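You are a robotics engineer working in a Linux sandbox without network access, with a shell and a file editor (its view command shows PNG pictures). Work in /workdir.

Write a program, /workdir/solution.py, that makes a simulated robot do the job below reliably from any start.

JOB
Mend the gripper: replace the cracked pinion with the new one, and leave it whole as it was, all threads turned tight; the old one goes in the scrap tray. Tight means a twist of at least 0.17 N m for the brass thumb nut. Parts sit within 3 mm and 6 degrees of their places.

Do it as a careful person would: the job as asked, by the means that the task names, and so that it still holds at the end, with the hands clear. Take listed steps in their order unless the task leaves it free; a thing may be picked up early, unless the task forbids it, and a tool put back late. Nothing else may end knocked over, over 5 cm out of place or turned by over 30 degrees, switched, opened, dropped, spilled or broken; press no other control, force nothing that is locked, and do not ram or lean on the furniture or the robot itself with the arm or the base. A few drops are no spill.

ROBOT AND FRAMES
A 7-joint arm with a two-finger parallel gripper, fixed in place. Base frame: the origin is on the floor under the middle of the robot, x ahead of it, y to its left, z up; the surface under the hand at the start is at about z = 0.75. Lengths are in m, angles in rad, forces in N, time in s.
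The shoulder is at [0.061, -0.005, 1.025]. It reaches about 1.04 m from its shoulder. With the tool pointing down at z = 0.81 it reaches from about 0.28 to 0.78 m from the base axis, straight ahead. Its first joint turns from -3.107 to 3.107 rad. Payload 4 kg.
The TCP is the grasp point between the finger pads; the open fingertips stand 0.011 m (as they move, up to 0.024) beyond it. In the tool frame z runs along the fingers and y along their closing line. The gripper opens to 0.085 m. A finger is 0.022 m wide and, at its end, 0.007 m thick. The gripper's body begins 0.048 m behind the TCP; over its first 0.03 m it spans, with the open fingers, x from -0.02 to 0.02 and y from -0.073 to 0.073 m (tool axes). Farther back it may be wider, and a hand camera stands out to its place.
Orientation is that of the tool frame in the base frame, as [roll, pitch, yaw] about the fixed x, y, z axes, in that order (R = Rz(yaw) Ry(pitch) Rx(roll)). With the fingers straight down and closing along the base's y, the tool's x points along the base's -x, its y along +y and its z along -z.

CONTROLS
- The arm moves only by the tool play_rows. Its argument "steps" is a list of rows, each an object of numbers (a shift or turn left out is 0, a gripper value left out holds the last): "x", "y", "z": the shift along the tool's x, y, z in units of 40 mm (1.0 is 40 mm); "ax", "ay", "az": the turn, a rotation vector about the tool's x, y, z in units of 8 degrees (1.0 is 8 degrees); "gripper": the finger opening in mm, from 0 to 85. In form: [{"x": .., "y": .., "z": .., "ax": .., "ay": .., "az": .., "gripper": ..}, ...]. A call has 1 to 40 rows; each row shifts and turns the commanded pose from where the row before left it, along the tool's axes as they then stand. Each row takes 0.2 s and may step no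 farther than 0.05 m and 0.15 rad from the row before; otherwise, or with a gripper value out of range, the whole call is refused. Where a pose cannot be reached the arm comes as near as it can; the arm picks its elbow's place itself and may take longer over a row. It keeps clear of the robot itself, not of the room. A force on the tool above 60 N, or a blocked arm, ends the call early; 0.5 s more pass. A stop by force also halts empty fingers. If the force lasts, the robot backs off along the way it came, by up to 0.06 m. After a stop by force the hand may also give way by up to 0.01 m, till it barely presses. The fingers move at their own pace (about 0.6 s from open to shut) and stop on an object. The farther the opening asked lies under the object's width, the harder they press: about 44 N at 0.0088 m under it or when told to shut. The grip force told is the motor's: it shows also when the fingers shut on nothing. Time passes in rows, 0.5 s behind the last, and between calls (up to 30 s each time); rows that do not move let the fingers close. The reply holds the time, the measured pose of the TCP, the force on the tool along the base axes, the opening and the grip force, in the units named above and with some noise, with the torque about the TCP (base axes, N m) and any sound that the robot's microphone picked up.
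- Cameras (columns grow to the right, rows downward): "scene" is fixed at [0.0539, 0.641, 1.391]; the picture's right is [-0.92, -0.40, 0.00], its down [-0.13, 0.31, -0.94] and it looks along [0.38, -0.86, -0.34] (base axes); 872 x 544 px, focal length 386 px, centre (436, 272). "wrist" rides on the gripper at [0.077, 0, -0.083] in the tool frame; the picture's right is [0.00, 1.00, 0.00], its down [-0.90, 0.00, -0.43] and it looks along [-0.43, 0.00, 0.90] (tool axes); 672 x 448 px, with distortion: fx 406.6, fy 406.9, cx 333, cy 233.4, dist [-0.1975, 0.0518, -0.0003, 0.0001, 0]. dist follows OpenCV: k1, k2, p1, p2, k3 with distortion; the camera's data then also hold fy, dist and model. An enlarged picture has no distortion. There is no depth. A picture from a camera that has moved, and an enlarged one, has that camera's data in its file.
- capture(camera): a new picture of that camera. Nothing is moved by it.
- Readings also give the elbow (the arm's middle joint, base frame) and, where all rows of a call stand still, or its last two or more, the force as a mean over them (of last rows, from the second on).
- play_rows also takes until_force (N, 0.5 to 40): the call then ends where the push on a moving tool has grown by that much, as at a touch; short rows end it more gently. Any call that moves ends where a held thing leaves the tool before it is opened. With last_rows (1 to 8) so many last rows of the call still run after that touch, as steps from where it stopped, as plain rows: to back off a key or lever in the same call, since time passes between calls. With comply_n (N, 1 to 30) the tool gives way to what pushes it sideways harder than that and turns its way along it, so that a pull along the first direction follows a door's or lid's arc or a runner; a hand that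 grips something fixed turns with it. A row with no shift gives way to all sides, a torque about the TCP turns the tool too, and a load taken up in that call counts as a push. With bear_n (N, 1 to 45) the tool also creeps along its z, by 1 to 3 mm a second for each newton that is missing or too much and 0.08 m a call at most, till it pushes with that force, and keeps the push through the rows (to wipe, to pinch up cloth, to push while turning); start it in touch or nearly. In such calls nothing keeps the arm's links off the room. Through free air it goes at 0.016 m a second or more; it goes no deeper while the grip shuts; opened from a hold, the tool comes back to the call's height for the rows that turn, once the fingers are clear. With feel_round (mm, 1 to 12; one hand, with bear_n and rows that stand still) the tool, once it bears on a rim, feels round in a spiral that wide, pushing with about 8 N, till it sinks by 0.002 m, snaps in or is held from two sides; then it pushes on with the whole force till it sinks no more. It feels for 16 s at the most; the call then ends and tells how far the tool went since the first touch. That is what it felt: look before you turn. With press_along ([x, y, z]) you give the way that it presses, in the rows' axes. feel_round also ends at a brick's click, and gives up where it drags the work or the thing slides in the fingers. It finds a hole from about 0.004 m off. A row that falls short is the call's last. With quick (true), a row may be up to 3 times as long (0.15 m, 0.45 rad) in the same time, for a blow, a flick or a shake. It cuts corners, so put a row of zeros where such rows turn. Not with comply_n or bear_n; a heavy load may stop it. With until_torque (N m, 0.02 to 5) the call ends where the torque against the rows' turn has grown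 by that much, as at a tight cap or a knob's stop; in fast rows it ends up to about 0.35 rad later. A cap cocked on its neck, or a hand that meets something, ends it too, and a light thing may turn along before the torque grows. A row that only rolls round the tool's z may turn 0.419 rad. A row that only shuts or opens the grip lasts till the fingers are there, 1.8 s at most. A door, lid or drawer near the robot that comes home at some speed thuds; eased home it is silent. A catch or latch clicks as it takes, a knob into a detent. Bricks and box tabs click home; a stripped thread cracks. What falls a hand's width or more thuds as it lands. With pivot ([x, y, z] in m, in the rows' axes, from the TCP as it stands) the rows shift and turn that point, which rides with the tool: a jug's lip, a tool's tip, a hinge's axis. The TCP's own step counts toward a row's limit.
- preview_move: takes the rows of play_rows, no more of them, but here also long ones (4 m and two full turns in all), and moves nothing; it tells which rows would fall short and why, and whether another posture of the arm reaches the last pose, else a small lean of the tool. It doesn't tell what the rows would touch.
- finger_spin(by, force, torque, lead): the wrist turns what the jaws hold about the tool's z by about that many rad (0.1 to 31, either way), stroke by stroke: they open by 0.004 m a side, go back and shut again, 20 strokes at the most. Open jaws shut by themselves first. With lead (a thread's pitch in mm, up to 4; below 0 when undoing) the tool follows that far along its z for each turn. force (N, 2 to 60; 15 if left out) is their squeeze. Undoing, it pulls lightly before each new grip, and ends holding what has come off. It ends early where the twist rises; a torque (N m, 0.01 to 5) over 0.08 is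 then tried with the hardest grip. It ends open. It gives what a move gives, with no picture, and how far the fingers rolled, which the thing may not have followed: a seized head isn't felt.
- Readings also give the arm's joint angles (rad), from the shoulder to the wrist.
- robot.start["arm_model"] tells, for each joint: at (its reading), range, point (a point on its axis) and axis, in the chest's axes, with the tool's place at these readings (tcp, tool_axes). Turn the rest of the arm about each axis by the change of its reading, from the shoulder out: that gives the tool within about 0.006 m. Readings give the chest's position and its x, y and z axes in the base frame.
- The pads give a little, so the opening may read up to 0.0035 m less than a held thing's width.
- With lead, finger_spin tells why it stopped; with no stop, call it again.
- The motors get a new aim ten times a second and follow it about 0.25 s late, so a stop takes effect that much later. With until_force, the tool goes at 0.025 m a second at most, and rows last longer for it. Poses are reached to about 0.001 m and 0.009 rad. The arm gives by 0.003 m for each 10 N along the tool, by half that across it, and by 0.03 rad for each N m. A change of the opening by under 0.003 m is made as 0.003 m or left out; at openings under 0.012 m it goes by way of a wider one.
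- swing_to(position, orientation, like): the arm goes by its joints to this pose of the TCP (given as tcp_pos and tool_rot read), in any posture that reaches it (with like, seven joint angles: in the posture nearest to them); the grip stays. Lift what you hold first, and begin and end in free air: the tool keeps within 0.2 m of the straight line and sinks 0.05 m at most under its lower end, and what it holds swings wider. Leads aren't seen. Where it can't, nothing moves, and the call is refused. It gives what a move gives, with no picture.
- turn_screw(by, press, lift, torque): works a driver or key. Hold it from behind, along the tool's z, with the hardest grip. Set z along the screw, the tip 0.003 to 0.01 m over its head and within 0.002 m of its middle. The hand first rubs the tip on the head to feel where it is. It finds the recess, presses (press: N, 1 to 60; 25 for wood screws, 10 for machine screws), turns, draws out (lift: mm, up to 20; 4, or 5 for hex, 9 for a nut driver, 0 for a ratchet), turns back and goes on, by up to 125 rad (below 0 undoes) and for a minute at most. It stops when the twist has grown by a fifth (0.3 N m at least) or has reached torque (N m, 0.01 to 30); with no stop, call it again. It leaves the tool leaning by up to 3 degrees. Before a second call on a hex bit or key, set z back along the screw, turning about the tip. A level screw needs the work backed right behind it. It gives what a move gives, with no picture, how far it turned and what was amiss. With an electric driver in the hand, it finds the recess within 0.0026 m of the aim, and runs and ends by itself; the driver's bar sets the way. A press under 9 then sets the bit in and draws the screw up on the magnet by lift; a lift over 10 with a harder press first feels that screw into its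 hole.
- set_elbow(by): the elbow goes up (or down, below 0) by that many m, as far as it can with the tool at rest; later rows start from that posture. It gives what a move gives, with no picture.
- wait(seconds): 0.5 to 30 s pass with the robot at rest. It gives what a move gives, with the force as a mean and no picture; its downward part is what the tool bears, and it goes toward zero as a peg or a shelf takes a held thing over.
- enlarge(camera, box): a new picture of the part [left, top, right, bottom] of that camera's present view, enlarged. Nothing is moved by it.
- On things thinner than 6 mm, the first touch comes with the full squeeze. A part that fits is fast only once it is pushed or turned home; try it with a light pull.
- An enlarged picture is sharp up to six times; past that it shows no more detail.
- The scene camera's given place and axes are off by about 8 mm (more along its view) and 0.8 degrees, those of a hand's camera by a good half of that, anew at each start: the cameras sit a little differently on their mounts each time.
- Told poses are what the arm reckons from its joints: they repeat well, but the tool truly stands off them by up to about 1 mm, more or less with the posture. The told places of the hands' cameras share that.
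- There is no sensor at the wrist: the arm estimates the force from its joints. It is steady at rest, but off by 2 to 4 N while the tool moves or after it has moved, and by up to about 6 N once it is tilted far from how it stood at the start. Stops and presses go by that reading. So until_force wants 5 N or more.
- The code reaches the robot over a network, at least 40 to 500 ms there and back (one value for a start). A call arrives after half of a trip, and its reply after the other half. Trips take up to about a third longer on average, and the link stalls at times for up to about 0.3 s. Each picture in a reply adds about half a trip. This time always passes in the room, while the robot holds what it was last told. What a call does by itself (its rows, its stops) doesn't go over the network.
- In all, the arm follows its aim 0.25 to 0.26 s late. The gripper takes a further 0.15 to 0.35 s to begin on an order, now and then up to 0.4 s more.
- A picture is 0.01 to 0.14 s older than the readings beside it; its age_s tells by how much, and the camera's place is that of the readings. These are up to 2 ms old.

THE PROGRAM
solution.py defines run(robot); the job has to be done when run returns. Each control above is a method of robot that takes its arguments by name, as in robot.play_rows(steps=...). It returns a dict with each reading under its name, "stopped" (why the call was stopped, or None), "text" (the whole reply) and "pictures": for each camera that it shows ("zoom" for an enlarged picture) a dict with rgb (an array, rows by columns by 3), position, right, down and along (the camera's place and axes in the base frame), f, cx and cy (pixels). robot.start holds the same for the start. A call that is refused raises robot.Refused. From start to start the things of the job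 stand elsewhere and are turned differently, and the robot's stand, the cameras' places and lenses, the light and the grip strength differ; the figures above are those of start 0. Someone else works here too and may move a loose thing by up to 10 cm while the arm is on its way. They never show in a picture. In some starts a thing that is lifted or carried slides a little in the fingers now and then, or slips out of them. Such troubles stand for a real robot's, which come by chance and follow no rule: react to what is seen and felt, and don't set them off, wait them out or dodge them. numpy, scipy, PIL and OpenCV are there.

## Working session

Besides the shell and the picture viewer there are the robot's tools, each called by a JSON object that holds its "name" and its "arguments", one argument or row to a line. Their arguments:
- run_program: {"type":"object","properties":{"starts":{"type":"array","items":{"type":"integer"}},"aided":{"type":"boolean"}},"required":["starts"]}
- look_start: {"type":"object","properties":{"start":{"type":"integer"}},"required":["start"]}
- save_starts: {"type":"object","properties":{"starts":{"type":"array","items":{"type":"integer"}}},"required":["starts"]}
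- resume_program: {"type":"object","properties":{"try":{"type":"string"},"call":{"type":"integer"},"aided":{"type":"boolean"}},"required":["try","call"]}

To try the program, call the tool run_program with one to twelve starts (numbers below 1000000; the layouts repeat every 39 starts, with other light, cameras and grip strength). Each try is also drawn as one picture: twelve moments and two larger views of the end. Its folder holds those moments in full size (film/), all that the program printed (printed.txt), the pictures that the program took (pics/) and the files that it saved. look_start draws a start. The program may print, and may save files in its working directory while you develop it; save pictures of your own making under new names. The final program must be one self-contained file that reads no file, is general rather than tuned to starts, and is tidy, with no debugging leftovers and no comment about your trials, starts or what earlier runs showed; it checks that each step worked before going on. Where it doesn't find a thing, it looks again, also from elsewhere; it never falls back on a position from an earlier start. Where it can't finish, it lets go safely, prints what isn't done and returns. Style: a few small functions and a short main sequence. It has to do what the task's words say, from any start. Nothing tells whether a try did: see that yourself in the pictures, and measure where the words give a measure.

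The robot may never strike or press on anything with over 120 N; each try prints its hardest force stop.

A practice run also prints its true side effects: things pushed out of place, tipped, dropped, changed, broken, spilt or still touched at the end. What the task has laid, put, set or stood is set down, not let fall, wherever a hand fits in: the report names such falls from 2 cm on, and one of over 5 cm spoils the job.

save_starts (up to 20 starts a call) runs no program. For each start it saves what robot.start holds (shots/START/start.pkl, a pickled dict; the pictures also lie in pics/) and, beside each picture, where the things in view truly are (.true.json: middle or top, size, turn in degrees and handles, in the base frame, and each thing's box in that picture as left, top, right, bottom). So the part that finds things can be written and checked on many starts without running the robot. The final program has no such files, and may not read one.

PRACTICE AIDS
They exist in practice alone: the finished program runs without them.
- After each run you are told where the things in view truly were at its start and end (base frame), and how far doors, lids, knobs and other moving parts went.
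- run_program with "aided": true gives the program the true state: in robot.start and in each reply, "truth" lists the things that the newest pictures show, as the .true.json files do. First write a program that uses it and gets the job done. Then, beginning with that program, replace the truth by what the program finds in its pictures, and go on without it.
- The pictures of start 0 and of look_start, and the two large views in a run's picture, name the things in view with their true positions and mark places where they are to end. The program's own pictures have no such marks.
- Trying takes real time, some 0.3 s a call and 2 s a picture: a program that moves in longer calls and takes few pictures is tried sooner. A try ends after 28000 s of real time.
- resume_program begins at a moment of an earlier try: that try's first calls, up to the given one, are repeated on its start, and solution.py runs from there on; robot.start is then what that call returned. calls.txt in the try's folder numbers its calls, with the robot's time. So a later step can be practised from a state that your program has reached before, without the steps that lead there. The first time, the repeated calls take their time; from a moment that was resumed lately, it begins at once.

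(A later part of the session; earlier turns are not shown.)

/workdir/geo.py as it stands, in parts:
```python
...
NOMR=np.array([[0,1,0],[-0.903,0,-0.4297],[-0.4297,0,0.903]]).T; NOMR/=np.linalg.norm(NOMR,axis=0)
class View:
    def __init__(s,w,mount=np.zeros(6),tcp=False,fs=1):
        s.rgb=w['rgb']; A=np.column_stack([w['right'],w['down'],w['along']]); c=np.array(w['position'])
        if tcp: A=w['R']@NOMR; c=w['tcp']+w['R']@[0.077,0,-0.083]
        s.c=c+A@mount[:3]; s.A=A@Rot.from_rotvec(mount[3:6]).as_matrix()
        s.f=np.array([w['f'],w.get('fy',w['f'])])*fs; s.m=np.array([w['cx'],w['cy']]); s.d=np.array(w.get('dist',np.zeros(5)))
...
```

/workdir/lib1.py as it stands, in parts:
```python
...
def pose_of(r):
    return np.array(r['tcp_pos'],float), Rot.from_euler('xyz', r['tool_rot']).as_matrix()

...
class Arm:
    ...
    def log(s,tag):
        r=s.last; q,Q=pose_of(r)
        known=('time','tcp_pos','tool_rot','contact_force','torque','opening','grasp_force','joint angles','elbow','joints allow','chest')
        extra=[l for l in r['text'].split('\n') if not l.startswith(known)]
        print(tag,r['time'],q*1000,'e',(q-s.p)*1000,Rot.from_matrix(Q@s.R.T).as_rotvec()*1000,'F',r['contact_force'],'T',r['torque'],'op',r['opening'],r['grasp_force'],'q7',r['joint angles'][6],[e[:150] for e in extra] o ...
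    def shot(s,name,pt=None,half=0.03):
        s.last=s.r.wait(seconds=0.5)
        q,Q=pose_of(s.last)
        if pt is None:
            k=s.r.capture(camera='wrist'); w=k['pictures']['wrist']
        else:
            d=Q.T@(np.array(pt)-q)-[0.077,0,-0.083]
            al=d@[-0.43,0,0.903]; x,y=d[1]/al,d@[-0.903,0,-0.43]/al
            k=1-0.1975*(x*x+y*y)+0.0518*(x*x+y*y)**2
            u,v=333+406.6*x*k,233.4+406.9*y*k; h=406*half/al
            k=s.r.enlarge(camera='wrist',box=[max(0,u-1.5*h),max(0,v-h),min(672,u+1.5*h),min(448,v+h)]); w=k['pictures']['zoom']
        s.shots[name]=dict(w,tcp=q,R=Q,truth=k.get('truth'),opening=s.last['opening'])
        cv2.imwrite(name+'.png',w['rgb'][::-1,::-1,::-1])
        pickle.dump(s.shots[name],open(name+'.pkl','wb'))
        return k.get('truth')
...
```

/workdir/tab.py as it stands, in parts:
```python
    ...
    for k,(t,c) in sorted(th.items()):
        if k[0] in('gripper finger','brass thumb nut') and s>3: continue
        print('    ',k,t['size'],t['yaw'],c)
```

View /tmp/a.png

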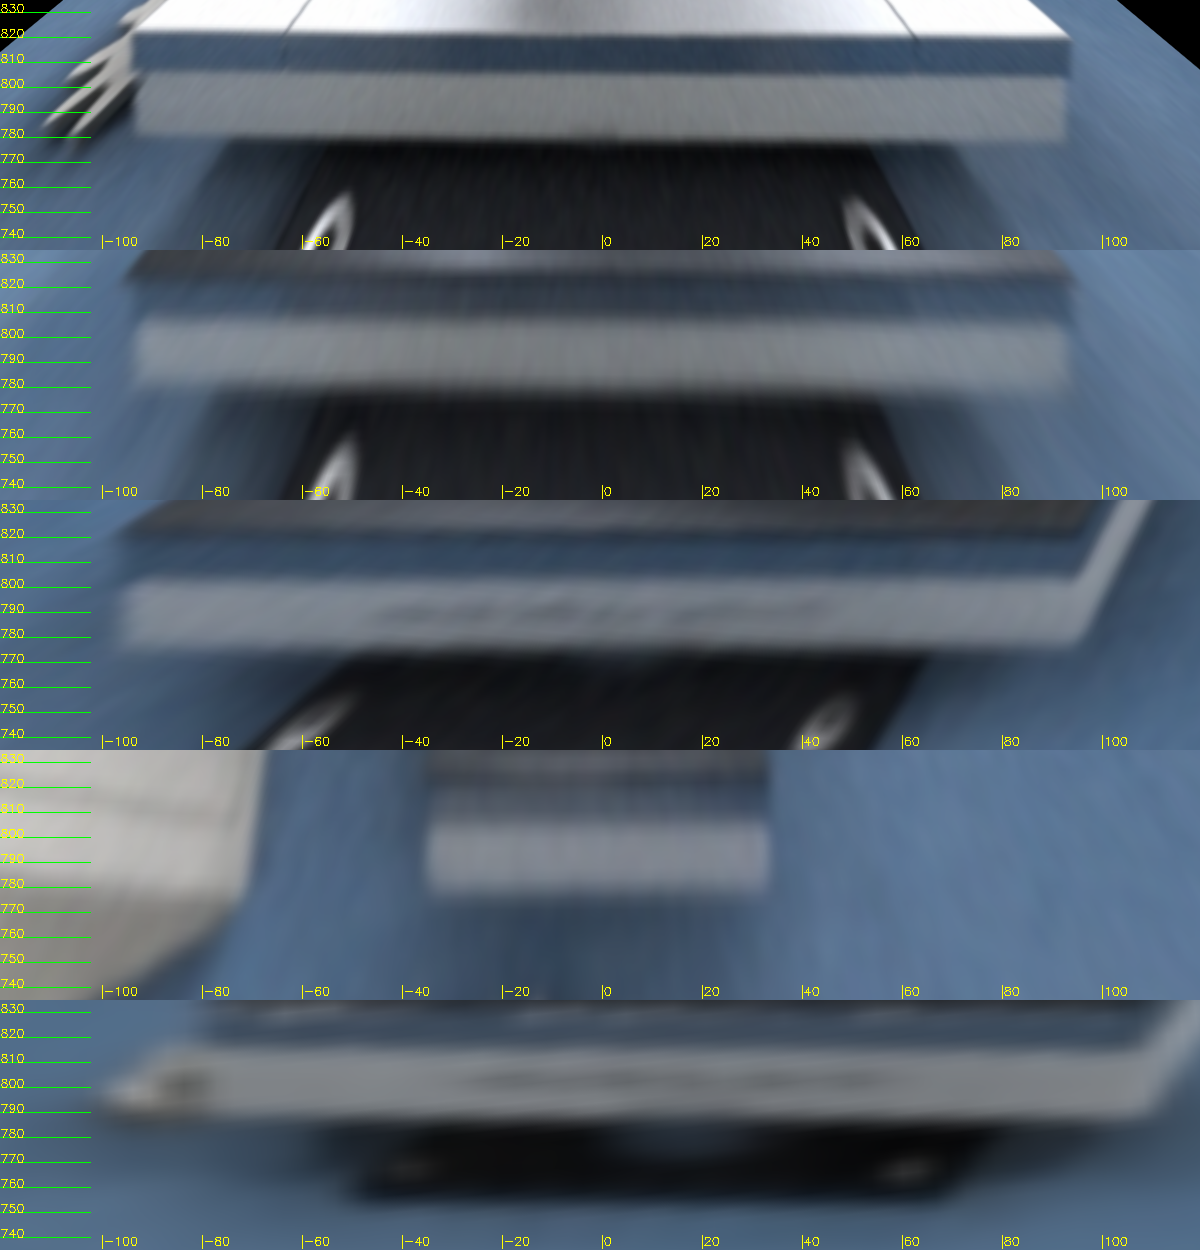

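```bash
cd /workdir && cat > dev/core.py <<'E'
"""Mend the gripper on the bench: take it apart, swap the cracked pinion for the new one, rebuild it.

The gripper under repair is called the unit; the robot's own gripper is the hand. Lengths are in
metres, except in the drawings of the parts, which are in millimetres.
"""
from itertools import combinations, product

import cv2
import numpy as np
from scipy.optimize import least_squares
from scipy.spatial.transform import Rotation

MM = 0.001
UP = np.array([0., 0., 1.])
TABLE = 0.75

SHOULDER = np.array([0.06, 0., 1.025])
REACH = 0.72                # from the shoulder to the wrist
WRIST = 0.3095              # from the wrist to the TCP
TIPS = 0.0244               # from the TCP to the tips of the nearly shut fingers
CAMERA = np.array([0.0769, 0., -0.083])
CAMERA_TILT = 0.4442
CAMERA_AXES = Rotation.from_euler('zy', (np.pi / 2, -CAMERA_TILT)).as_matrix()


class Mishap(Exception):
    """A step went wrong and may be tried again."""


class Stuck(Exception):
    """The job cannot go on."""


# Geometry

def way(angle):
    return np.stack([np.cos(angle), np.sin(angle), np.zeros_like(angle)], -1)


def about_z(angle):
    return Rotation.from_euler('z', angle).as_matrix()


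def wrap(angle, period=2 * np.pi):
    return (angle + period / 2) % period - period / 2 if period else 0.


def level(point, z):
    return np.array([point[0], point[1], z])


def apart(a, b):
    return np.linalg.norm((a - b)[..., :2], axis=-1)


def bearing(point):
    return np.arctan2(point[1] - SHOULDER[1], point[0] - SHOULDER[0])


def lattice(centre, cells, step):
    ticks = np.arange(-cells, cells + 1) * step
    return centre + np.stack(np.meshgrid(ticks, ticks, 0), -1)[:, :, 0]


def within(points, centre, yaw, half):
    """Which points lie over the oblong with this centre, direction and half size."""
    return (abs((points - centre) @ about_z(yaw))[..., :2] <= half).all(-1)


def facing(heading, tilt):
    """Axes of the tool pointing down; the camera looks towards the heading, and tilt raises it."""
    return Rotation.from_euler('yz', (np.pi - tilt, heading)).as_matrix() @ Rotation.from_euler('y', 2 * tilt).as_matrix()


def in_reach(place, axes):
    return np.linalg.norm(place - WRIST * axes[:, 2] - SHOULDER) < REACH


def leaning(place, axes):
    """These tool axes, leant outwards as far as it takes to reach the place."""
    lean = Rotation.from_rotvec(0.01 * way(bearing(place) - np.pi / 2)).as_matrix()
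    for _ in range(120):
        if in_reach(place, axes):
            break
        axes = lean @ axes
    return axes


# Drawings of the parts: level outlines, measured from the middle of the part's foot

def ring(radius, z, x=0):
    return (radius * way(np.linspace(0, 2 * np.pi, 61)) + (x, 0, z)) * MM


def oblong(back, front, half, z):
    return np.array([(back, half, z), (front, half, z), (front, -half, z), (back, -half, z), (back, half, z)]) * MM


def teeth(z):
    flank = np.array([(11.2, -1.55, z), (14.2, -1.55, z), (17, -0.6, z)]) * MM
    tooth = np.vstack([flank, flank[::-1] * (1, -1, 1)])
    return np.vstack([tooth @ about_z(k * np.pi / 6).T for k in range(12)])


def trace(outline):
    """Evenly spaced points of an outline, and its direction at each of them."""
    sides = np.diff(outline, axis=0)
    run = np.r_[0, np.cumsum(np.linalg.norm(sides, axis=1))]
    marks = np.arange(0.1 * MM, run[-1], 0.2 * MM)
    points = np.column_stack([np.interp(marks, run, column) for column in outline.T])
    return points, np.arctan2(sides[:, 1], sides[:, 0])[np.searchsorted(run, marks) - 1]


class Shape:
    """How a kind of part looks and how it is gripped.

    face runs over a surface whose colour is warm (brass, brown, orange, red) or not; the part looks
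    the same after a turn by period; it is width wide where the fingertips stand tips above its foot.
    """

    def __init__(self, outlines, face, warm, period=0., width=0, tips=0):
        edge, slope = map(np.concatenate, zip(*map(trace, outlines)))
        face = trace(face)[0]
        self.points = np.vstack([edge, face])
        tint = np.tile(UP * (0.2 if warm else -0.2) / len(face), (len(face), 1))
        self.weights = np.vstack([way(2 * slope) / len(edge), tint])
        self.half, self.height = abs(edge[:, :2]).max(0), edge[:, 2].max()
        self.radius = apart(edge, 0).max()
        self.period, self.width, self.tips = period, width * MM, tips * MM


GEAR = [ring(8, 22), ring(4.3, 22), teeth(10)]
OLD_PINION = Shape(GEAR, ring(7, 22), True, np.pi / 6, width=17, tips=12)
NEW_PINION = Shape(GEAR, ring(7, 22), False, np.pi / 6, width=17, tips=12)
BUSH = Shape([ring(8.55, 12), ring(5.1, 12)], ring(6.8, 12), True, width=18, tips=1.5)
NUT = Shape([ring(11.7, 15.2), ring(3.3, 15.2), ring(3.3, 15.2)], ring(7.5, 15.2), True, width=24.4, tips=3)
COVER = Shape([oblong(-96, 96, 35, 5), oblong(22.5, 55.5, 7.7, 5), oblong(-55.5, -22.5, 7.7, 5),
               ring(4, 5, 80), ring(4, 5, -80), ring(15.3, 30)], ring(10, 30), False, np.pi, width=32.8, tips=9)
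FINGER = Shape([oblong(2, 12, 9.2, 70), oblong(12, 14.8, 8.9, 44)[1:3], oblong(-13, 13, 13, 19)],
               oblong(13, 14, 7, 70), True, 2 * np.pi, width=26, tips=3)
POST = Shape([oblong(-4.35, 4.35, 4.35, 13)], ring(2, 13), False, np.pi / 2)
TRAY = Shape([oblong(-54, 54, 41.5, 26)], oblong(-44, 44, 32, 26), True, np.pi)


class Part:
    """A loose thing: where it was last seen, where it belongs, and its spot on the table meanwhile."""

    def __init__(self, name, shape, seat=None, yaw=0.):
        self.name, self.shape = name, shape
        self.place = self.seat = seat
        self.yaw = self.seat_yaw = yaw
        self.spot = None

    def seated(self, slack=2.5 * MM):
        return np.linalg.norm(self.place - self.seat) < slack


# Seeing

def is_warm(rgb):
    return rgb[..., 0] > 1.3 * rgb[..., 2] + 3


def is_brass(rgb):
    return (rgb[..., 1] > 1.3 * rgb[..., 2] + 8) & (rgb[..., 1] > 0.65 * rgb[..., 0])


def is_table(rgb):
    blueness = np.log((rgb[..., 2] + 2) / (rgb[..., 0] + 2))
    blue = (blueness > 0.2) & (rgb[..., 2] > 45)
    return blue & (abs(blueness - np.median(blueness[blue])) < 0.17) if blue.any() else blue


class View:
    """A picture and its camera; mount is the shift and turn of the camera from its told pose."""

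    def __init__(self, picture, mount):
        told = np.column_stack([picture[key] for key in ('right', 'down', 'along')])
        self.picture = picture
        self.eye = picture['position'] + told @ mount[:3]
        self.axes = told @ Rotation.from_rotvec(mount[3:]).as_matrix()

    def project(self, points):
        picture = self.picture
        seen = (points - self.eye) @ self.axes
        flat = np.clip(seen[..., :2] / np.maximum(seen[..., 2:], MM), -3, 3)
        square = (flat ** 2).sum(-1, keepdims=True)
        k1, k2 = picture.get('dist', (0, 0))[:2]
        flat = flat * (1 + k1 * square + k2 * square ** 2)
        return flat * (picture['f'], picture.get('fy', picture['f'])) + (picture['cx'], picture['cy'])

    def grain(self, point):
        """The size of a pixel at this point."""
        return np.linalg.norm(point - self.eye) / self.picture['f']

    def colours(self, grid, blur=0.8):
        """The colours seen at a grid of points; black outside the picture."""
        rgb = cv2.GaussianBlur(self.picture['rgb'].astype(np.float32), (0, 0), blur)
        return cv2.remap(rgb, self.project(grid).astype(np.float32), None, cv2.INTER_LINEAR)

    def features(self, centre, cells, step):
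        """The edge direction (as a doubled angle) and the warmth of colour on a level lattice."""
        plan = self.colours(lattice(centre, cells, step), max(0.7, 0.5 * step / self.grain(centre)))
        dx, dy = (cv2.Scharr(np.sqrt(plan + 10), -1, k, 1 - k) / 32 for k in (1, 0))
        xx, yy, xy = (dx * dx).mean(2), (dy * dy).mean(2), (dx * dy).mean(2)
        power = xx + yy + 0.08 * np.sqrt(xx + yy) + 1e-9
        warmth = np.where(is_warm(plan), 1, np.where(plan[..., 0] > 235, 0, -1))
        return cv2.GaussianBlur(np.dstack([(yy - xx) / power, -2 * xy / power, warmth]).astype(np.float32), (0, 0), 1)

    def votes(self, shape, centre, yaws, cells, step):
        """How well the shape fits at each yaw and lattice point, 1 at best."""
        votes = np.full((len(yaws), 2 * cells + 1, 2 * cells + 1), -0.2)
        rim = int(shape.radius / step) + 4
        for height in np.unique(shape.points[:, 2]):
            features = self.features(centre + height * UP, cells + rim, step)
            layer = shape.points[:, 2] == height
            for vote, yaw in zip(votes, yaws):
                x, y, _ = np.rint(about_z(yaw) @ shape.points[layer].T / step).astype(int) + rim
                stencil = np.zeros((2 * rim + 1, 2 * rim + 1, 3), np.float32)
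                np.add.at(stencil, (y, x), shape.weights[layer])
                vote += cv2.matchTemplate(features, stencil, cv2.TM_CCORR)
        return votes

    def match(self, shape, place, yaw, span, swing=np.pi, allowed=None):
        """The place, yaw and score of the best fit within span and swing, found from coarse to fine."""
        finest = max(self.grain(place), shape.radius / 250)
        step = max(finest, min(shape.radius / 16, span / 8, 3 * MM))
        while True:
            cells, notch = int(np.ceil(span / step)), 1.5 * step / shape.radius
            turns = np.ceil(min(swing, shape.period / 2) / notch)
            yaws, grid = yaw + np.arange(-turns, turns + 1) * notch, lattice(place, cells, step)
            votes = self.votes(shape, place, yaws, cells, step)
            if allowed:
                votes[:, ~allowed(grid)] = -1
            turn, row, column = np.unravel_index(votes.argmax(), votes.shape)
            place, yaw = grid[row, column], yaws[turn]
            if step == finest:
                peak = np.maximum(votes[turn] - votes.max() + 0.08, 0) * (apart(grid, place) < 4 * step)
                return level(np.tensordot(peak, grid) / peak.sum(), place[2]), yaw, votes.max()
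            span, swing, step = 4 * step, min(swing, 2 * notch), max(finest, step / 3)


# Moving

class Hand:
    """The robot's tool and its camera. Places are in the frame of the camera's pictures."""

    def __init__(self, robot):
        self.robot, self.reply = robot, robot.start
        self.mount = np.zeros(6)
        self.bias = np.zeros(3)     # the told TCP less the TCP that the pictures imply
        self.load = None
        self.hold, self.hold_yaw = np.zeros(3), 0.
        self.tilt = 0.
        self.rebase()

    @property
    def place(self):
        return self.reply['tcp_pos'] - self.bias

    def rebase(self):
        """Take the measured pose as the one that the next rows start from."""
        self.aim = np.array(self.reply['tcp_pos'])
        self.axes = Rotation.from_euler('xyz', self.reply['tool_rot']).as_matrix()
        self.heading = np.arctan2(-self.axes[0, 1], self.axes[1, 1])

    def rows_to(self, goal, heading, tilt, pace):
        """Rows along the straight line to a pose, rolling the way that the last joint allows."""
        start, swing = self.aim, wrap(bearing(goal) - bearing(self.aim))
        joint = self.reply['joint angles'][6]
        roll = wrap(joint + heading - self.heading - swing) - joint + swing
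        count = int(max(np.linalg.norm(goal - start) / pace, np.hypot(roll, tilt - self.tilt) / 0.11)) + 1
        for share in np.linspace(0, 1, count + 1):
            aim = start + share * (goal - start)
            axes = leaning(aim, facing(self.heading + share * roll, self.tilt + share * (tilt - self.tilt)))
            turn = Rotation.from_matrix(self.axes.T @ axes).as_rotvec(degrees=True) / 8
            yield dict(zip(('x', 'y', 'z', 'ax', 'ay', 'az'), np.r_[(aim - self.aim) @ self.axes / 0.04, turn].tolist()))
            self.aim, self.axes = aim, axes
        self.heading, self.tilt = heading, tilt

    def move(self, goal, heading=None, tilt=None, pace=0.025, **limit):
        """Go straight to a pose, or until the force limit is met."""
        heading, tilt = self.heading if heading is None else heading, self.tilt if tilt is None else tilt
        rows = list(self.rows_to(goal + self.bias, heading, tilt, pace))
        for first in range(0, len(rows), 40):
            self.reply = self.robot.play_rows(steps=rows[first:first + 40], **limit)
            halted = self.reply['stopped'] or 'out of reach' in self.reply['text']
            if halted:
                self.rebase()
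                break
        if self.load and self.reply['opening'] < self.load.shape.width - 6 * MM:
            part, self.load = self.load, None
            part.place = level(self.place, TABLE)
            raise Mishap(f'the {part.name} slipped out of the hand')
        if not limit and (halted or np.linalg.norm(self.place - goal) > 0.01):
            self.rebase()
            raise Mishap('the arm was held up')

    def settle(self, goal, heading=None):
        """Go to a place and make up for what the arm falls short of it."""
        for _ in range(4):
            self.move(goal, heading, pace=0.01)
            if apart(self.place, goal) < 0.35 * MM and abs(self.place[2] - goal[2]) < 0.7 * MM:
                break
            self.rebase()

    def lower(self, goal, force):
        """Go down slowly to a touch; returns how far above the goal it came."""
        self.move(goal - 4 * MM * UP, pace=2 * MM, until_force=force)
        self.move(level(self.aim - self.bias, self.place[2]), until_force=40)
        return self.place[2] - goal[2]

    def grip(self, opening):
        self.reply = self.robot.play_rows(steps=[{'gripper': float(opening / MM)}])

    def spin(self, by, torque):
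        """Turn the nut between the fingers; returns how far, and why the turning stopped."""
        self.reply = self.robot.finger_spin(by=by, force=30, torque=torque, lead=float(np.sign(by)))
        self.rebase()
        return abs(self.reply['fingers rolled']), self.reply['stopped'] or ''

    def look(self, point=None, radius=0.):
        """A picture from the hand's camera, enlarged round the point where one is given."""
        whole = self.robot.start['pictures']['wrist']
        rows, columns = whole['rgb'].shape[:2]
        right, down, along = (self.axes @ CAMERA_AXES).T
        guess = View(dict(whole, position=self.place + self.axes @ CAMERA, right=right, down=down, along=along), self.mount)
        half = rows if point is None else max(radius / guess.grain(point), rows / 12)
        if half < 0.45 * rows:
            half = half * np.array([columns / rows, 1])
            middle = np.clip(guess.project(point), half, (columns, rows) - half)
            box = np.r_[middle - half, middle + half].round().tolist()
            picture = self.robot.enlarge(camera='wrist', box=box)['pictures']['zoom']
        else:
            picture = self.robot.capture(camera='wrist')['pictures']['wrist']
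        told = View(picture, np.zeros(6))
        self.seen_axes = told.axes @ CAMERA_AXES.T
        self.bias = self.reply['tcp_pos'] - (told.eye - self.seen_axes @ CAMERA)
        return View(picture, self.mount)


def hand_outline(opening):
    """Points on the underside of the fingers, their links, the hand's body and its camera (tool axes)."""
    side = opening / 2
    tiers = [(0.011, side + 0.007, TIPS), (0.012, side + 0.014, 0.012), (0.014, side + 0.016, -0.008),
             (0.02, side + 0.032, -0.022), (0.02, 0.073, -0.05), (0.045, 0.045, -0.07)]
    square = lattice(0, 8, 1 / 8).reshape(-1, 3)
    camera = square * (0.03, 0.04, 0) + CAMERA + 0.018 * UP
    sight_line = np.linspace(CAMERA, 0.015 * UP, 20)
    return np.vstack([square * (x, y, 0) + z * UP for x, y, z in tiers] + [camera, sight_line])


# The bench

class Bench:
    """What is known of the unit, the table round it and the loose things, and the looks that tell it."""

    CELL, CELLS = 2 * MM, 300
    NUT_TOP = TABLE + 0.0892
    SURE = 0.25

    def __init__(self, hand):
        self.hand = hand
        self.parts, self.fingers = [], []

    def at(self, along, across, z):
        """A point along the unit, across it towards the robot, and over the table."""
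        return level(self.centre, TABLE + z) + about_z(self.yaw) @ (along, across, 0)

    def travel(self, goal, heading, tilt=0.):
        """Go up, across and down to a pose, clear of the unit."""
        hand = self.hand
        low = self.fingers and all(finger.place[2] < TABLE + 0.01 for finger in self.fingers) and hand.load not in self.fingers
        cruise = TABLE + (0.145 if low else 0.188)
        if hand.place[2] < cruise - 3 * MM:
            hand.move(level(hand.aim - hand.bias, cruise))
        hand.move(level(goal, max(cruise, goal[2])), heading, tilt)
        if goal[2] < cruise:
            hand.move(goal)

    def look_down(self, point, height=0.35):
        heading = bearing(point) + np.pi
        self.travel(level(point, TABLE + height) - facing(heading, -CAMERA_TILT) @ CAMERA, heading, -CAMERA_TILT)
        return self.hand.look()

    def find_unit(self):
        """Look down on the table, from its middle outwards, for two thumb nuts the right distance apart."""
        hand = self.hand
        grid = lattice(level(SHOULDER, TABLE), 80, 0.01)
        table = grid[is_table(View(hand.robot.start['pictures']['scene'], np.zeros(6)).colours(grid))]
        middle = bearing(table.mean(0) if len(table) else hand.place)
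        first = bearing(hand.place)
        hand.reply = hand.robot.swing_to(
            position=level(SHOULDER + 0.45 * way(first), TABLE + 0.42).tolist(), like=[first, 0.3, 0, 1.3, 0, 1.1, 0],
            orientation=Rotation.from_matrix(facing(first + np.pi, -CAMERA_TILT)).as_euler('xyz').tolist())
        hand.tilt = -CAMERA_TILT
        hand.rebase()
        for distance, aside in product((0.55, 0.4), (0, 0.3, -0.3, 0.6, -0.6, 0.9, -0.9)):
            view = self.look_down(SHOULDER + distance * way(middle + aside), 0.46)
            grid = lattice(level(view.eye, self.NUT_TOP), 200, 2 * MM)
            count, blobs = cv2.connectedComponents(is_brass(view.colours(grid)).astype(np.uint8))
            spots = [grid[blobs == k].mean(0) for k in range(1, count) if 50 < (blobs == k).sum() < 250]
            for a, b in combinations(spots, 2):
                if abs(apart(a, b) - 0.16) < 0.012:
                    self.centre, self.yaw = (a + b) / 2, np.arctan2(b[1] - a[1], b[0] - a[0])
                    self.yaw += np.pi * (wrap(self.yaw - bearing(self.centre)) < 0)
                    if self.calibrate():
                        return
        raise Stuck('the gripper to be mended was not found')

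    def calibrate(self):
        """Sight both nuts from several poses; fit the unit's pose and the camera's mount to that."""
        hand, sightings = self.hand, []
        prior = np.r_[np.zeros(6), self.centre[:2], self.yaw]
        doubt = np.r_[[0.005] * 3, [0.008] * 3, 0.02, 0.02, 0.1]

        def misfit(x):
            misses = [(View(view.picture, x[:6]).project(np.r_[x[6:8], self.NUT_TOP] + 0.08 * end * way(x[8]))
                       - view.project(top)) / view.picture['f'] / 0.0005 for view, end, top in sightings]
            return np.concatenate(misses + [(x - prior) / doubt])

        def sight(end):
            foot = self.at(0.08 * end, 0, self.NUT_TOP - TABLE - NUT.height)
            span = 0.015 if len(sightings) < 3 else 0.008
            view = hand.look(foot + NUT.height * UP, NUT.radius + span)
            foot, _, score = view.match(NUT, foot, 0, span)
            if score > self.SURE:
                sightings.append((view, end, foot + NUT.height * UP))
                fit = least_squares(misfit, prior, x_scale=doubt).x
                hand.mount, self.centre, self.yaw = fit[:6], level(fit[6:8], TABLE), fit[8]
            return score > self.SURE

        self.look_down(self.centre)
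        if not (sight(-1) and sight(1)):
            return False
        hand.grip(0.04)
        for end, turn in (-1, 1), (-1, 0), (1, 0), (1, 1):
            self.travel(self.at(0.08 * end, 0, 0.19), self.yaw + turn * np.pi)
            if sight(end) and in_reach(self.at(0.08 * end, 0, 0.12), facing(0, 0)):
                hand.move(self.at(0.08 * end, 0, 0.135), until_force=10)
                sight(end)
        return len(sightings) >= 5

    def lookouts(self):
        return [self.at(along, across, 0) for along, across in
                [(0, -0.04), (-0.25, -0.04), (-0.25, 0.2), (0, 0.2), (0.25, 0.2), (0.25, -0.04)]]

    def survey(self):
        """Find the unit, map the bare table round it, and find the new pinion and the tray."""
        self.find_unit()
        self.grid = lattice(self.at(0, 0, 0), self.CELLS, self.CELL)
        self.hand.grip(0.085)
        self.bare = np.any([is_table(self.look_down(point).colours(self.grid)) for point in self.lookouts()], 0)
        self.fingers = [Part('finger', FINGER, self.at(-0.038, 0, 0.076), self.yaw),
                        Part('finger', FINGER, self.at(0.038, 0, 0.076), self.yaw + np.pi)]
        self.nuts = [Part('thumb nut', NUT, self.at(along, 0, 0.074)) for along in (0.08, -0.08)]
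        self.cover = Part('cover', COVER, self.at(0, 0, 0.069), self.yaw)
        self.bush = Part('bush', BUSH, self.at(0, 0, 0.081))
        self.old = Part('cracked pinion', OLD_PINION, self.at(0, 0, 0.059), self.yaw)
        self.new = Part('new pinion', NEW_PINION, self.old.seat, self.yaw)
        self.tray = Part('scrap tray', TRAY, self.old.seat)
        self.parts = [*self.fingers, *self.nuts, self.cover, self.bush, self.old, self.new, self.tray]
        self.search(self.tray)
        self.search(self.new)

    def cell(self, points):
        index = np.rint((points - self.grid[0, 0])[..., :2] / self.CELL).astype(int).clip(0, 2 * self.CELLS)
        return index[..., 1], index[..., 0]

    def depth(self, mask):
        """How far each cell of the map lies inside the mask."""
        return cv2.distanceTransform(mask.astype(np.uint8), cv2.DIST_L2, 5) * self.CELL

    def heights(self, but):
        """How high things stand over the table, but for one part. What is unknown rises steeply from its edge."""
        heights = np.where(self.bare, 0, 0.03 + 1.9 * self.depth(~self.bare))
        lying = [part for part in self.parts if part.place[2] < TABLE + 0.01]
        for part in lying:
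            heights[within(self.grid, part.place, part.yaw, part.shape.half + 0.012)] = 0
        heights[within(self.grid, self.centre, self.yaw, (0.11, 0.06))] = 0
        blocks = [(self.centre, self.yaw, (0.06, 0.05), 0.01), (self.centre, self.yaw, COVER.half, 0.07),
                  (self.centre, self.yaw, (0.085, 0.006), 0.092)]
        blocks += [(part.place, part.yaw, part.shape.half, part.place[2] - TABLE + part.shape.height)
                   for part in self.parts if part not in but]
        for centre, yaw, half, height in blocks:
            heights = np.maximum(heights, height * within(self.grid, centre, yaw, half))
        return cv2.dilate(heights, np.ones((3, 3)))

    def fits(self, heights, place, heading, tilt, opening):
        """Whether the hand can come down to this pose."""
        axes = facing(heading, tilt)
        points = place + hand_outline(opening) @ axes.T
        under = heights[self.cell(points)]
        return (in_reach(place, axes) and abs(wrap(heading - bearing(place))) > 0.4
                and np.all((under == 0) | (points[:, 2] - TABLE > under + 3 * MM)))

    def reserve(self, part):
        """Choose a roomy spot near the part's seat, and see that the table is still bare there."""
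        for _ in range(6):
            heights = self.heights(but=[])
            room, spots = self.depth(heights == 0), self.grid[::5, ::5].reshape(-1, 3)
            stretch = (part.shape.half[0] - part.shape.half[1]) * way(self.yaw)
            roomy = np.min([room[self.cell(spots + k * stretch)] for k in (-1, 0, 1)], 0) > part.shape.half[1] + 0.055
            spots = spots[roomy & (abs(apart(spots, SHOULDER) - 0.52) < 0.16)]
            part.spot = next((spot for spot in spots[np.argsort(apart(spots, part.seat))] if all(
                self.fits(heights, spot + 0.02 * UP, self.yaw + turn, 0, 0.06) for turn in (0, np.pi))), None)
            if part.spot is None:
                break
            view = self.look_down(part.spot - 0.04 * way(bearing(part.spot)))
            patch = within(self.grid, part.spot, self.yaw, part.shape.half + 0.025)
            self.bare[patch] = is_table(view.colours(self.grid, 2))[patch]
            if self.bare[patch].mean() > 0.99:
                self.bare[patch] = True
                return
        raise Stuck(f'there is no room on the table for the {part.name}')

    def sight(self, part, span=5 * MM, swing=np.pi):
        """Look closely where the part should be; if it is there, note its pose."""
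        shape = part.shape
        view = self.hand.look(part.place + 0.7 * shape.height * UP, max(shape.radius, 0.5 * shape.height) + span + 3 * MM)
        place, yaw, score = view.match(shape, part.place, part.yaw, span, swing)
        if score > self.SURE:
            part.place, part.yaw = place, yaw
        return score > self.SURE

    def search(self, part):
        """Look for a part from above: where it was last seen, then all round the unit."""
        def allowed(points):
            taken = [apart(points, other.place) < 0.012 for other in self.parts
                     if other is not part and other.shape is part.shape]
            return (inland[self.cell(points)] < part.shape.radius + 0.02) & ~np.any(taken, 0)

        self.hand.grip(0.085)
        for point in [part.place] + self.lookouts():
            view = self.look_down(point)
            self.bare |= is_table(view.colours(self.grid))
            inland = self.depth(~self.bare)
            part.place, part.yaw, score = view.match(part.shape, level(point, TABLE), 0, 0.2, allowed=allowed)
            if score > 0.6 * self.SURE and self.sight(part):
                return
        raise Stuck(f'the {part.name} was not found')


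# Handling

def open_for(shape):
    return shape.width + 15 * MM


def grasp_pose(bench, part):
    """The most upright pose (place, heading, tilt) in which the hand can grip the part where it is."""
    shape, heights = part.shape, bench.heights(but=[part])
    if shape.period < np.pi:
        headings = bench.yaw + np.array(sorted(np.radians(np.arange(-180, 180, 15)), key=abs))
    else:
        headings = bench.yaw + wrap(part.yaw + np.pi - bench.yaw, shape.period) + np.array([0, np.pi])
    for tilt, heading in product((0, 0.12, -0.12, 0.25, -0.25, 0.4, -0.4, 0.55), headings):
        pinch = part.place + (shape.tips + 5 * MM + 0.01 * abs(tilt)) * UP
        place = pinch - (TIPS - 5 * MM) * facing(heading, tilt)[:, 2]
        if part.seated(0.01) or bench.fits(heights, place, heading, tilt, open_for(shape)):
            return place, heading, tilt
    raise Stuck(f'the hand cannot get at the {part.name}')


def reach_for(bench, part):
    """Bring the open fingers round a part, looking for it anew if it is not where it was."""
    hand, rise = bench.hand, (part.shape.height + 0.015) * UP
    for _ in range(5):
        place, heading, tilt = grasp_pose(bench, part)
        expected, yaw = part.place, part.yaw
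        bench.travel(place + rise, heading, tilt)
        hand.grip(open_for(part.shape))
        if not bench.sight(part):
            bench.search(part)
            continue
        turn = wrap(part.yaw - yaw, part.shape.period) * (part.shape.period >= np.pi)
        if abs(turn) < 0.1:
            place = place + part.place - expected
            hand.settle(place + rise - 8 * MM * UP, heading + turn)
            hand.move(place, pace=5 * MM, until_force=10)
            if hand.place[2] > place[2] + 3 * MM:
                raise Mishap(f'the hand met something on its way to the {part.name}')
            hand.settle(place)
            return
    raise Stuck(f'the {part.name} is never where it was seen')


def note_hold(hand, part):
    """Note how the part sits in the hand; returns by how much that has changed."""
    axes, before = hand.seen_axes, (hand.hold, hand.hold_yaw)
    hand.load, hand.hold = part, (part.place - hand.place) @ axes
    hand.hold_yaw = part.yaw - np.arctan2(-axes[0, 1], axes[1, 1])
    return np.linalg.norm(hand.hold - before[0])


def carrying_pose(bench, place, yaw):
    """The hand's place and heading that bring its load to this place and yaw."""
    hand = bench.hand
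    heading = bench.yaw + wrap(yaw - hand.hold_yaw - bench.yaw, hand.load.shape.period)
    return place - facing(heading, hand.tilt) @ hand.hold, heading


def unscrew(hand, nut):
    grasp, turned = hand.place, 0
    while turned < 70:
        angle, reason = hand.spin(-31, 0.6)
        if 'come off' in reason:
            hand.load, hand.hold = nut, (NUT.tips + TIPS) * UP
            return
        turned += max(angle, 3)
        hand.settle(level(nut.seat, grasp[2] + min(turned / (2 * np.pi), 6) * MM))
    raise Mishap('the thumb nut did not come off')


def pick(bench, part):
    """Grip a part and lift it free of the unit."""
    hand = bench.hand
    reach_for(bench, part)
    if part.shape is NUT and part.seated(0.01):
        unscrew(hand, part)
    else:
        hand.grip(0)
        if abs(hand.reply['opening'] - part.shape.width) > 4 * MM or not bench.sight(part, 3 * MM, 0.15):
            hand.grip(open_for(part.shape))
            raise Mishap(f'the {part.name} was not gripped')
        note_hold(hand, part)
    above = hand.aim - hand.bias
    if part.seated(0.01):
        hand.move(above + max(TABLE + 0.098 - part.seat[2], 0.015) * UP, pace=4 * MM)
    elif within(part.place, bench.centre, bench.yaw, COVER.half + part.shape.half[1] + 6 * MM):
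        offset = (part.place - bench.centre) @ about_z(bench.yaw)
        away = about_z(bench.yaw) @ np.r_[np.sign(offset[:2]) * (abs(offset[:2]) > COVER.half), 0]
        hand.move(above + 3 * MM * UP)
        hand.move(above + 3 * MM * UP + 0.015 * away, pace=4 * MM, until_force=8)


def let_go(bench, place, yaw):
    """Open the hand, draw it back and see whether the part stands at this place."""
    hand, part = bench.hand, bench.hand.load
    hand.load, part.place, part.yaw = None, place, yaw
    hand.grip(open_for(part.shape))
    hand.move(hand.place + (part.shape.height + 0.015) * UP, pace=0.01)
    return bench.sight(part)


def set_down(bench, goal, heading):
    """Lower the load to a touch, with the hand at the goal, and let go of it."""
    hand = bench.hand
    bench.travel(goal + 0.03 * UP, heading, hand.tilt)
    hand.move(goal + 8 * MM * UP, pace=5 * MM, until_force=8)
    hand.lower(goal, 7)
    return let_go(bench, goal + facing(heading, hand.tilt) @ hand.hold, heading + hand.hold_yaw)


def park(bench):
    part = bench.hand.load
    if not set_down(bench, *carrying_pose(bench, part.spot, part.seat_yaw)):
        bench.search(part)


def insert(bench, part, rest):
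    """Lower the held part to where it rests on the unit, trying a little to each side if it catches."""
    hand = bench.hand
    rise = (TABLE + 0.096 - rest[2]) * UP
    goal, heading = carrying_pose(bench, rest, part.seat_yaw)
    bench.travel(goal + rise + 0.012 * UP, heading)
    part.place, part.yaw = hand.place + facing(heading, 0) @ hand.hold, part.seat_yaw
    if not bench.sight(part, 3 * MM, 0.15) or note_hold(hand, part) > 0.8 * MM:
        raise Mishap(f'the {part.name} slid in the hand')
    for k in range(9):
        nudge, twist = 0.8 * MM * ((k + 3) // 4) * way(2.2 * k), 0.05 * ((k + 1) // 2) * (-1) ** k
        goal, heading = carrying_pose(bench, rest + nudge, part.seat_yaw + twist * (part is bench.new))
        hand.settle(goal + rise, heading)
        if hand.lower(goal, 8) < (1.2 if part.shape is NUT else 3) * MM:
            return goal
        hand.move(goal + rise, pace=5 * MM)
    raise Mishap(f'the {part.name} does not go on')


def screw_on(hand, nut):
    """Run the nut down till it binds, then twist it as hard as the fingers hold."""
    turned, foot = 0, nut.seat + (NUT.tips + TIPS) * UP
    for _ in range(7):
        angle, reason = hand.spin(31, 0.2)
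        turned += angle
        hand.settle(foot + max(6 - turned / (2 * np.pi), 0) * MM * UP)
        if 'twist' in reason and turned > 25:
            hand.spin(1.5, 0.4)
            hand.settle(foot)
            return
    raise Mishap('the thumb nut did not get tight')


def snap_on(hand, goal):
    for force in 25, 38:
        hand.move(goal - 0.6 * force * MM * UP, pace=2 * MM, until_force=force)
        snapped = 'heard' in hand.reply['text']
        hand.move(goal, until_force=40)
        if snapped:
            return
    if hand.place[2] > goal[2] + MM:
        raise Mishap('the finger did not snap on')


def find_post(bench, finger):
    """The racks slide, so a finger's post is looked for afresh."""
    post = Part('post', POST, finger.seat, bench.yaw)
    for turn in np.pi, 0, np.pi / 2:
        bench.travel(level(finger.seat, TABLE + 0.188), finger.seat_yaw + turn)
        if bench.sight(post, 5 * MM, 0):
            finger.seat = bench.at((post.place - bench.centre) @ way(bench.yaw), 0, finger.seat[2] - TABLE)
            return
    raise Mishap('the post for the finger was not seen')


# The steps of the job

def take_off(bench, part):
    bench.reserve(part)
    pick(bench, part)
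    park(bench)


def scrap(bench, part):
    """Set the part down in the tray, as near its middle as the hand can get."""
    hand, tray = bench.hand, bench.tray
    bench.reserve(part)
    bench.search(tray)
    heights = bench.heights(but=[part, tray])
    spots = lattice(tray.place + 4 * MM * UP, 8, 4 * MM).reshape(-1, 3)
    spots = spots[within(spots, tray.place, tray.yaw, TRAY.half - 0.03)
                  & ~within(spots, bench.centre, bench.yaw, COVER.half + 0.024)]
    grasp = (part.shape.tips + TIPS) * UP
    poses = product(spots[np.argsort(apart(spots, tray.place))] + grasp, bench.yaw + np.arange(12) * np.pi / 6)
    pose = next((pose for pose in poses if bench.fits(heights, *pose, 0, 0.04)), (tray.place + grasp, bench.yaw))
    pick(bench, part)
    if part.seated():
        bench.new.seat_yaw = part.yaw
    bench.travel(pose[0] + 0.09 * UP, pose[1], hand.tilt)
    if is_warm(hand.look().colours(pose[0] - grasp + ring(19, 0)[None])).mean() < 0.8:
        raise Mishap('the tray has been moved')
    if not set_down(bench, *pose):
        raise Mishap(f'the {part.name} is not in the tray')


def put_on(bench, part):
    hand = bench.hand
    if part.spot is None:
        bench.reserve(part)
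    if part.shape is FINGER:
        find_post(bench, part)
    pick(bench, part)
    if hand.tilt:
        park(bench)
        pick(bench, part)
    goal = insert(bench, part, part.seat + (6 * MM * UP if part.shape is NUT else 0))
    if part.shape is NUT:
        screw_on(hand, part)
    if part.shape is FINGER:
        snap_on(hand, goal)
    if not (let_go(bench, part.seat, part.seat_yaw) and part.seated()):
        raise Mishap(f'the {part.name} does not sit right')


def persist(step, bench, part):
    """Do a step; after a mishap, put down what is held and begin the step again."""
    for _ in range(6):
        try:
            return step(bench, part)
        except Mishap as mishap:
            print(f'Trying again: {mishap}.')
            if bench.hand.load:
                park(bench)
    raise Stuck(f'it went wrong too often with the {part.name}')


def run(robot):
    bench = Bench(Hand(robot))
    try:
        bench.survey()
        stack = [*bench.fingers, *bench.nuts, bench.cover, bench.bush]
        for part in stack:
            persist(take_off, bench, part)
        persist(scrap, bench, bench.old)
        for part in [bench.new, *reversed(stack)]:
            persist(put_on, bench, part)
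        print('The gripper is mended.')
    except (Stuck, Mishap, robot.Refused) as trouble:
        print(f'The gripper is not mended: {trouble}.')
    bench.hand.move(level(bench.hand.place, TABLE + 0.3))
E
python3 - <<'E'
import sys; sys.path.insert(0,'/workdir/dev'); sys.path.insert(0,'/workdir')
from core import *
from lib1 import down
from geo import NOMR
print(CAMERA_AXES-NOMR)
for h,t in((0.3,0),(1.0,-0.445),(2,0.3)):
    print(abs(facing(h,t)-down(h,t)).max(), abs(Rotation.from_euler('yz',(np.pi-t,h)).as_matrix()-down(h,t)).max())
print(down(0,-0.445)@CAMERA_AXES[:,2], down(0,-0.445)@CAMERA, down(0,0)@CAMERA,down(0,-0.445)[:,2])
E
```

```text
[[ 0.  0. -0.]
 [ 0.  0.  0.]
 [ 0. -0. -0.]]
1.2246467991473532e-16 1.2246467991473532e-16
0.8609157606018178 2.7755575615628914e-16
0.5910404133226792 3.3306690738754696e-16
[-0.  0. -1.] [-0.03  0.    0.11] [-0.08  0.    0.08] [-0.43  0.   -0.9 ]
```

```bash
cd /workdir && python3 - <<'E'
s=open('dev/core.py').read()
s=s.replace("Rotation.from_euler('yz', (np.pi - tilt, heading)).as_matrix() @ Rotation.from_euler('y', 2 * tilt).as_matrix()","Rotation.from_euler('yz', (np.pi + tilt, heading)).as_matrix()")
s=s.replace("facing(heading, -CAMERA_TILT) @ CAMERA, heading, -CAMERA_TILT)","facing(heading, CAMERA_TILT) @ CAMERA, heading, CAMERA_TILT)").replace("np.pi, -CAMERA_TILT))","np.pi, CAMERA_TILT))").replace("hand.tilt = -CAMERA_TILT","hand.tilt = CAMERA_TILT").replace("height=0.35","height=0.4")
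open('dev/core.py','w').write(s)
E
grep -n "CAMERA_TILT" dev/core.py
cat > dev/t4.py <<'E'
import sys,glob,pickle,time; sys.path.insert(0,'dev')
from core import *
np.set_printoptions(precision=1,suppress=True,linewidth=200)
ims=[]
for d in sorted(glob.glob('runs/011_start*')):
    W=[pickle.load(open(f'{d}/sur{i}.pkl','rb')) for i in range(5)]
    T={t['name']:t for w in W for t in w['truth']}
    b=Bench(None); b.centre=np.r_[T['gripper cover']['centre'][:2],TABLE]; b.yaw=np.radians(T['gripper cover']['yaw'])+np.pi
    b.grid=lattice(b.centre,b.CELLS,b.CELL); V=[View(w,np.zeros(6)) for w in W]
    b.bare=np.any([is_table(v.colours(b.grid)) for v in V],0); inland=b.depth(~b.bare)
    ims.append(cv2.resize(b.bare.astype(np.uint8)*255,(400,400),interpolation=cv2.INTER_AREA))
    out=[]
    for name,shape in(('new pinion',NEW_PINION),('scrap tray',TRAY)):
        p0=np.array(T[name].get('centre',T[name].get('top'))); t=time.time()
        for v in V:
            p,y,s=v.match(shape,level(v.eye,TABLE),0,0.2,allowed=lambda P:inland[b.cell(P)]<shape.radius+0.02)
            out.append('%s%.2f'%('+' if apart(p,p0)<0.015 else '?' if abs(p0-v.eye)[:2].max()<0.2 else '-',s))
        out.append('(%.1fs)'%((time.time()-t)/5))
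    for v in V:
        grid = lattice(level(v.eye, b.NUT_TOP), 200, 2 * MM)
        count, blobs = cv2.connectedComponents(is_brass(v.colours(grid)).astype(np.uint8))
        out.append(str([int((blobs==k).sum()) for k in range(1,count) if (blobs==k).sum()>25]))
    print(d[9:],*out)
cv2.imwrite('/tmp/a.png',np.vstack([np.hstack(ims[i:i+4]) for i in range(0,12,4)]))
import json
for s in range(39):
    d=pickle.load(open(f'shots/{s}/start.pkl','rb'))
    C=[t for t in json.load(open(f'shots/{s}/pics/000_scene.true.json'))['things'] if 'cover' in t['name']][0]['centre']
    grid = lattice(level(SHOULDER, TABLE), 80, 0.01)
    table = grid[is_table(View(d['pictures']['scene'], np.zeros(6)).colours(grid))]
    print(s,round(bearing(table.mean(0))-bearing(C),2),end='; ')
E
python3 dev/t4.py
```

```text
22:CAMERA_TILT = 0.4442
23:CAMERA_AXES = Rotation.from_euler('zy', (np.pi / 2, -CAMERA_TILT)).as_matrix()
383:        self.travel(level(point, TABLE + height) - facing(heading, CAMERA_TILT) @ CAMERA, heading, CAMERA_TILT)
395:            orientation=Rotation.from_matrix(facing(first + np.pi, CAMERA_TILT)).as_euler('xyz').tolist())
396:        hand.tilt = CAMERA_TILT
start0 -0.15 -0.14 +0.29 +0.35 -0.14 (0.4s) --0.13 --0.22 -0.10 +0.20 +0.20 (0.3s) [149, 147] [30, 63, 32, 137] [26, 129, 27, 127] [137, 66] [148, 154]
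start13 +0.40 +0.40 +0.38 -0.13 -0.14 (0.4s) --0.18 --0.21 --0.13 +0.65 --0.09 (0.3s) [165, 163] [33, 33, 55, 146] [32, 32, 138, 139] [30, 28, 139, 43] [165, 172]
start15 -0.14 -0.13 +0.21 +0.41 -0.13 (0.4s) --0.06 --0.10 --0.13 +0.18 -0.13 (0.2s) [156, 149] [33, 63, 142] [32, 34, 133, 125] [38, 35, 132, 61] [149, 153]
start16 +0.34 +0.46 +0.39 -0.14 -0.13 (0.4s) --0.21 --0.25 +0.35 +0.38 ?0.18 (0.2s) [160, 162] [37, 64, 145] [38, 35, 136, 129] [37, 35, 138, 67] [151, 161]
start20 -0.12 -0.13 +0.41 +0.42 -0.14 (0.4s) --0.19 --0.24 --0.13 +0.71 +0.68 (0.2s) [163, 157] [33, 59, 144] [33, 34, 133, 129] [33, 34, 141, 58] [152, 157]
start3 -0.13 -0.14 +0.35 +0.41 +0.35 (0.4s) --0.28 --0.21 --0.11 +0.79 +0.76 (0.2s) [168, 162] [39, 37, 65, 149] [34, 33, 136, 134] [29, 30, 145, 65] [164, 170]
start30 -0.13 -0.12 -0.13 +0.39 +0.44 (0.4s) --0.19 --0.17 --0.13 +0.63 --0.08 (0.2s) [172, 161] [48, 34, 35, 49, 147] [30, 31, 138, 132] [27, 26, 145, 64] [164, 170]
start32 -0.15 -0.13 -0.14 +0.38 +0.32 (0.4s) --0.12 --0.08 +0.28 +0.47 +0.42 (0.2s) [163, 157] [67, 38, 38, 154] [139, 37, 34, 126] [31, 141, 31, 69] [145, 153]
start38 -0.13 -0.13 +0.33 +0.43 -0.13 (0.4s) --0.17 -0.14 -0.08 +0.79 +0.75 (0.2s) [158, 164] [32, 34, 62, 152] [35, 32, 143, 140] [33, 35, 150, 58] [165, 163]
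start5 -0.15 -0.15 +0.36 +0.28 +0.40 (0.4s) --0.21 --0.02 +0.44 +0.71 +0.70 (0.2s) [154, 149] [29, 69, 137] [26, 29, 127, 130] [30, 31, 137, 66] [143, 154]
start6 -0.14 -0.14 +0.40 +0.36 -0.15 (0.4s) --0.17 --0.24 --0.12 +0.09 +0.10 (0.2s) [140, 136] [29, 63, 130] [30, 31, 125, 116] [31, 31, 127, 61] [136, 137]
start9 -0.12 -0.13 +0.33 +0.36 -0.13 (0.4s) --0.31 --0.22 +0.62 +0.64 +0.61 (0.2s) [163, 161] [36, 52, 155] [41, 37, 142, 135] [40, 41, 149, 70] [163, 176]
0 0.08; 1 -0.4; 2 0.02; 3 -0.05; 4 -0.07; 5 -0.09; 6 -0.18; 7 -0.18; 8 -0.07; 9 0.11; 10 -0.11; 11 -0.06; 12 0.0; 13 -0.24; 14 0.02; 15 0.02; 16 0.02; 17 0.09; 18 0.04; 19 0.04; 20 -0.05; 21 -0.02; 22 -0.12; 23 -0.08; 24 0.0; 25 -0.27; 26 0.07; 27 0.01; 28 -0.1; 29 0.05; 30 0.12; 31 -0.13; 32 0.23; 33 -0.04; 34 -0.05; 35 -0.16; 36 -0.05; 37 -0.04; 38 0.27; 
```

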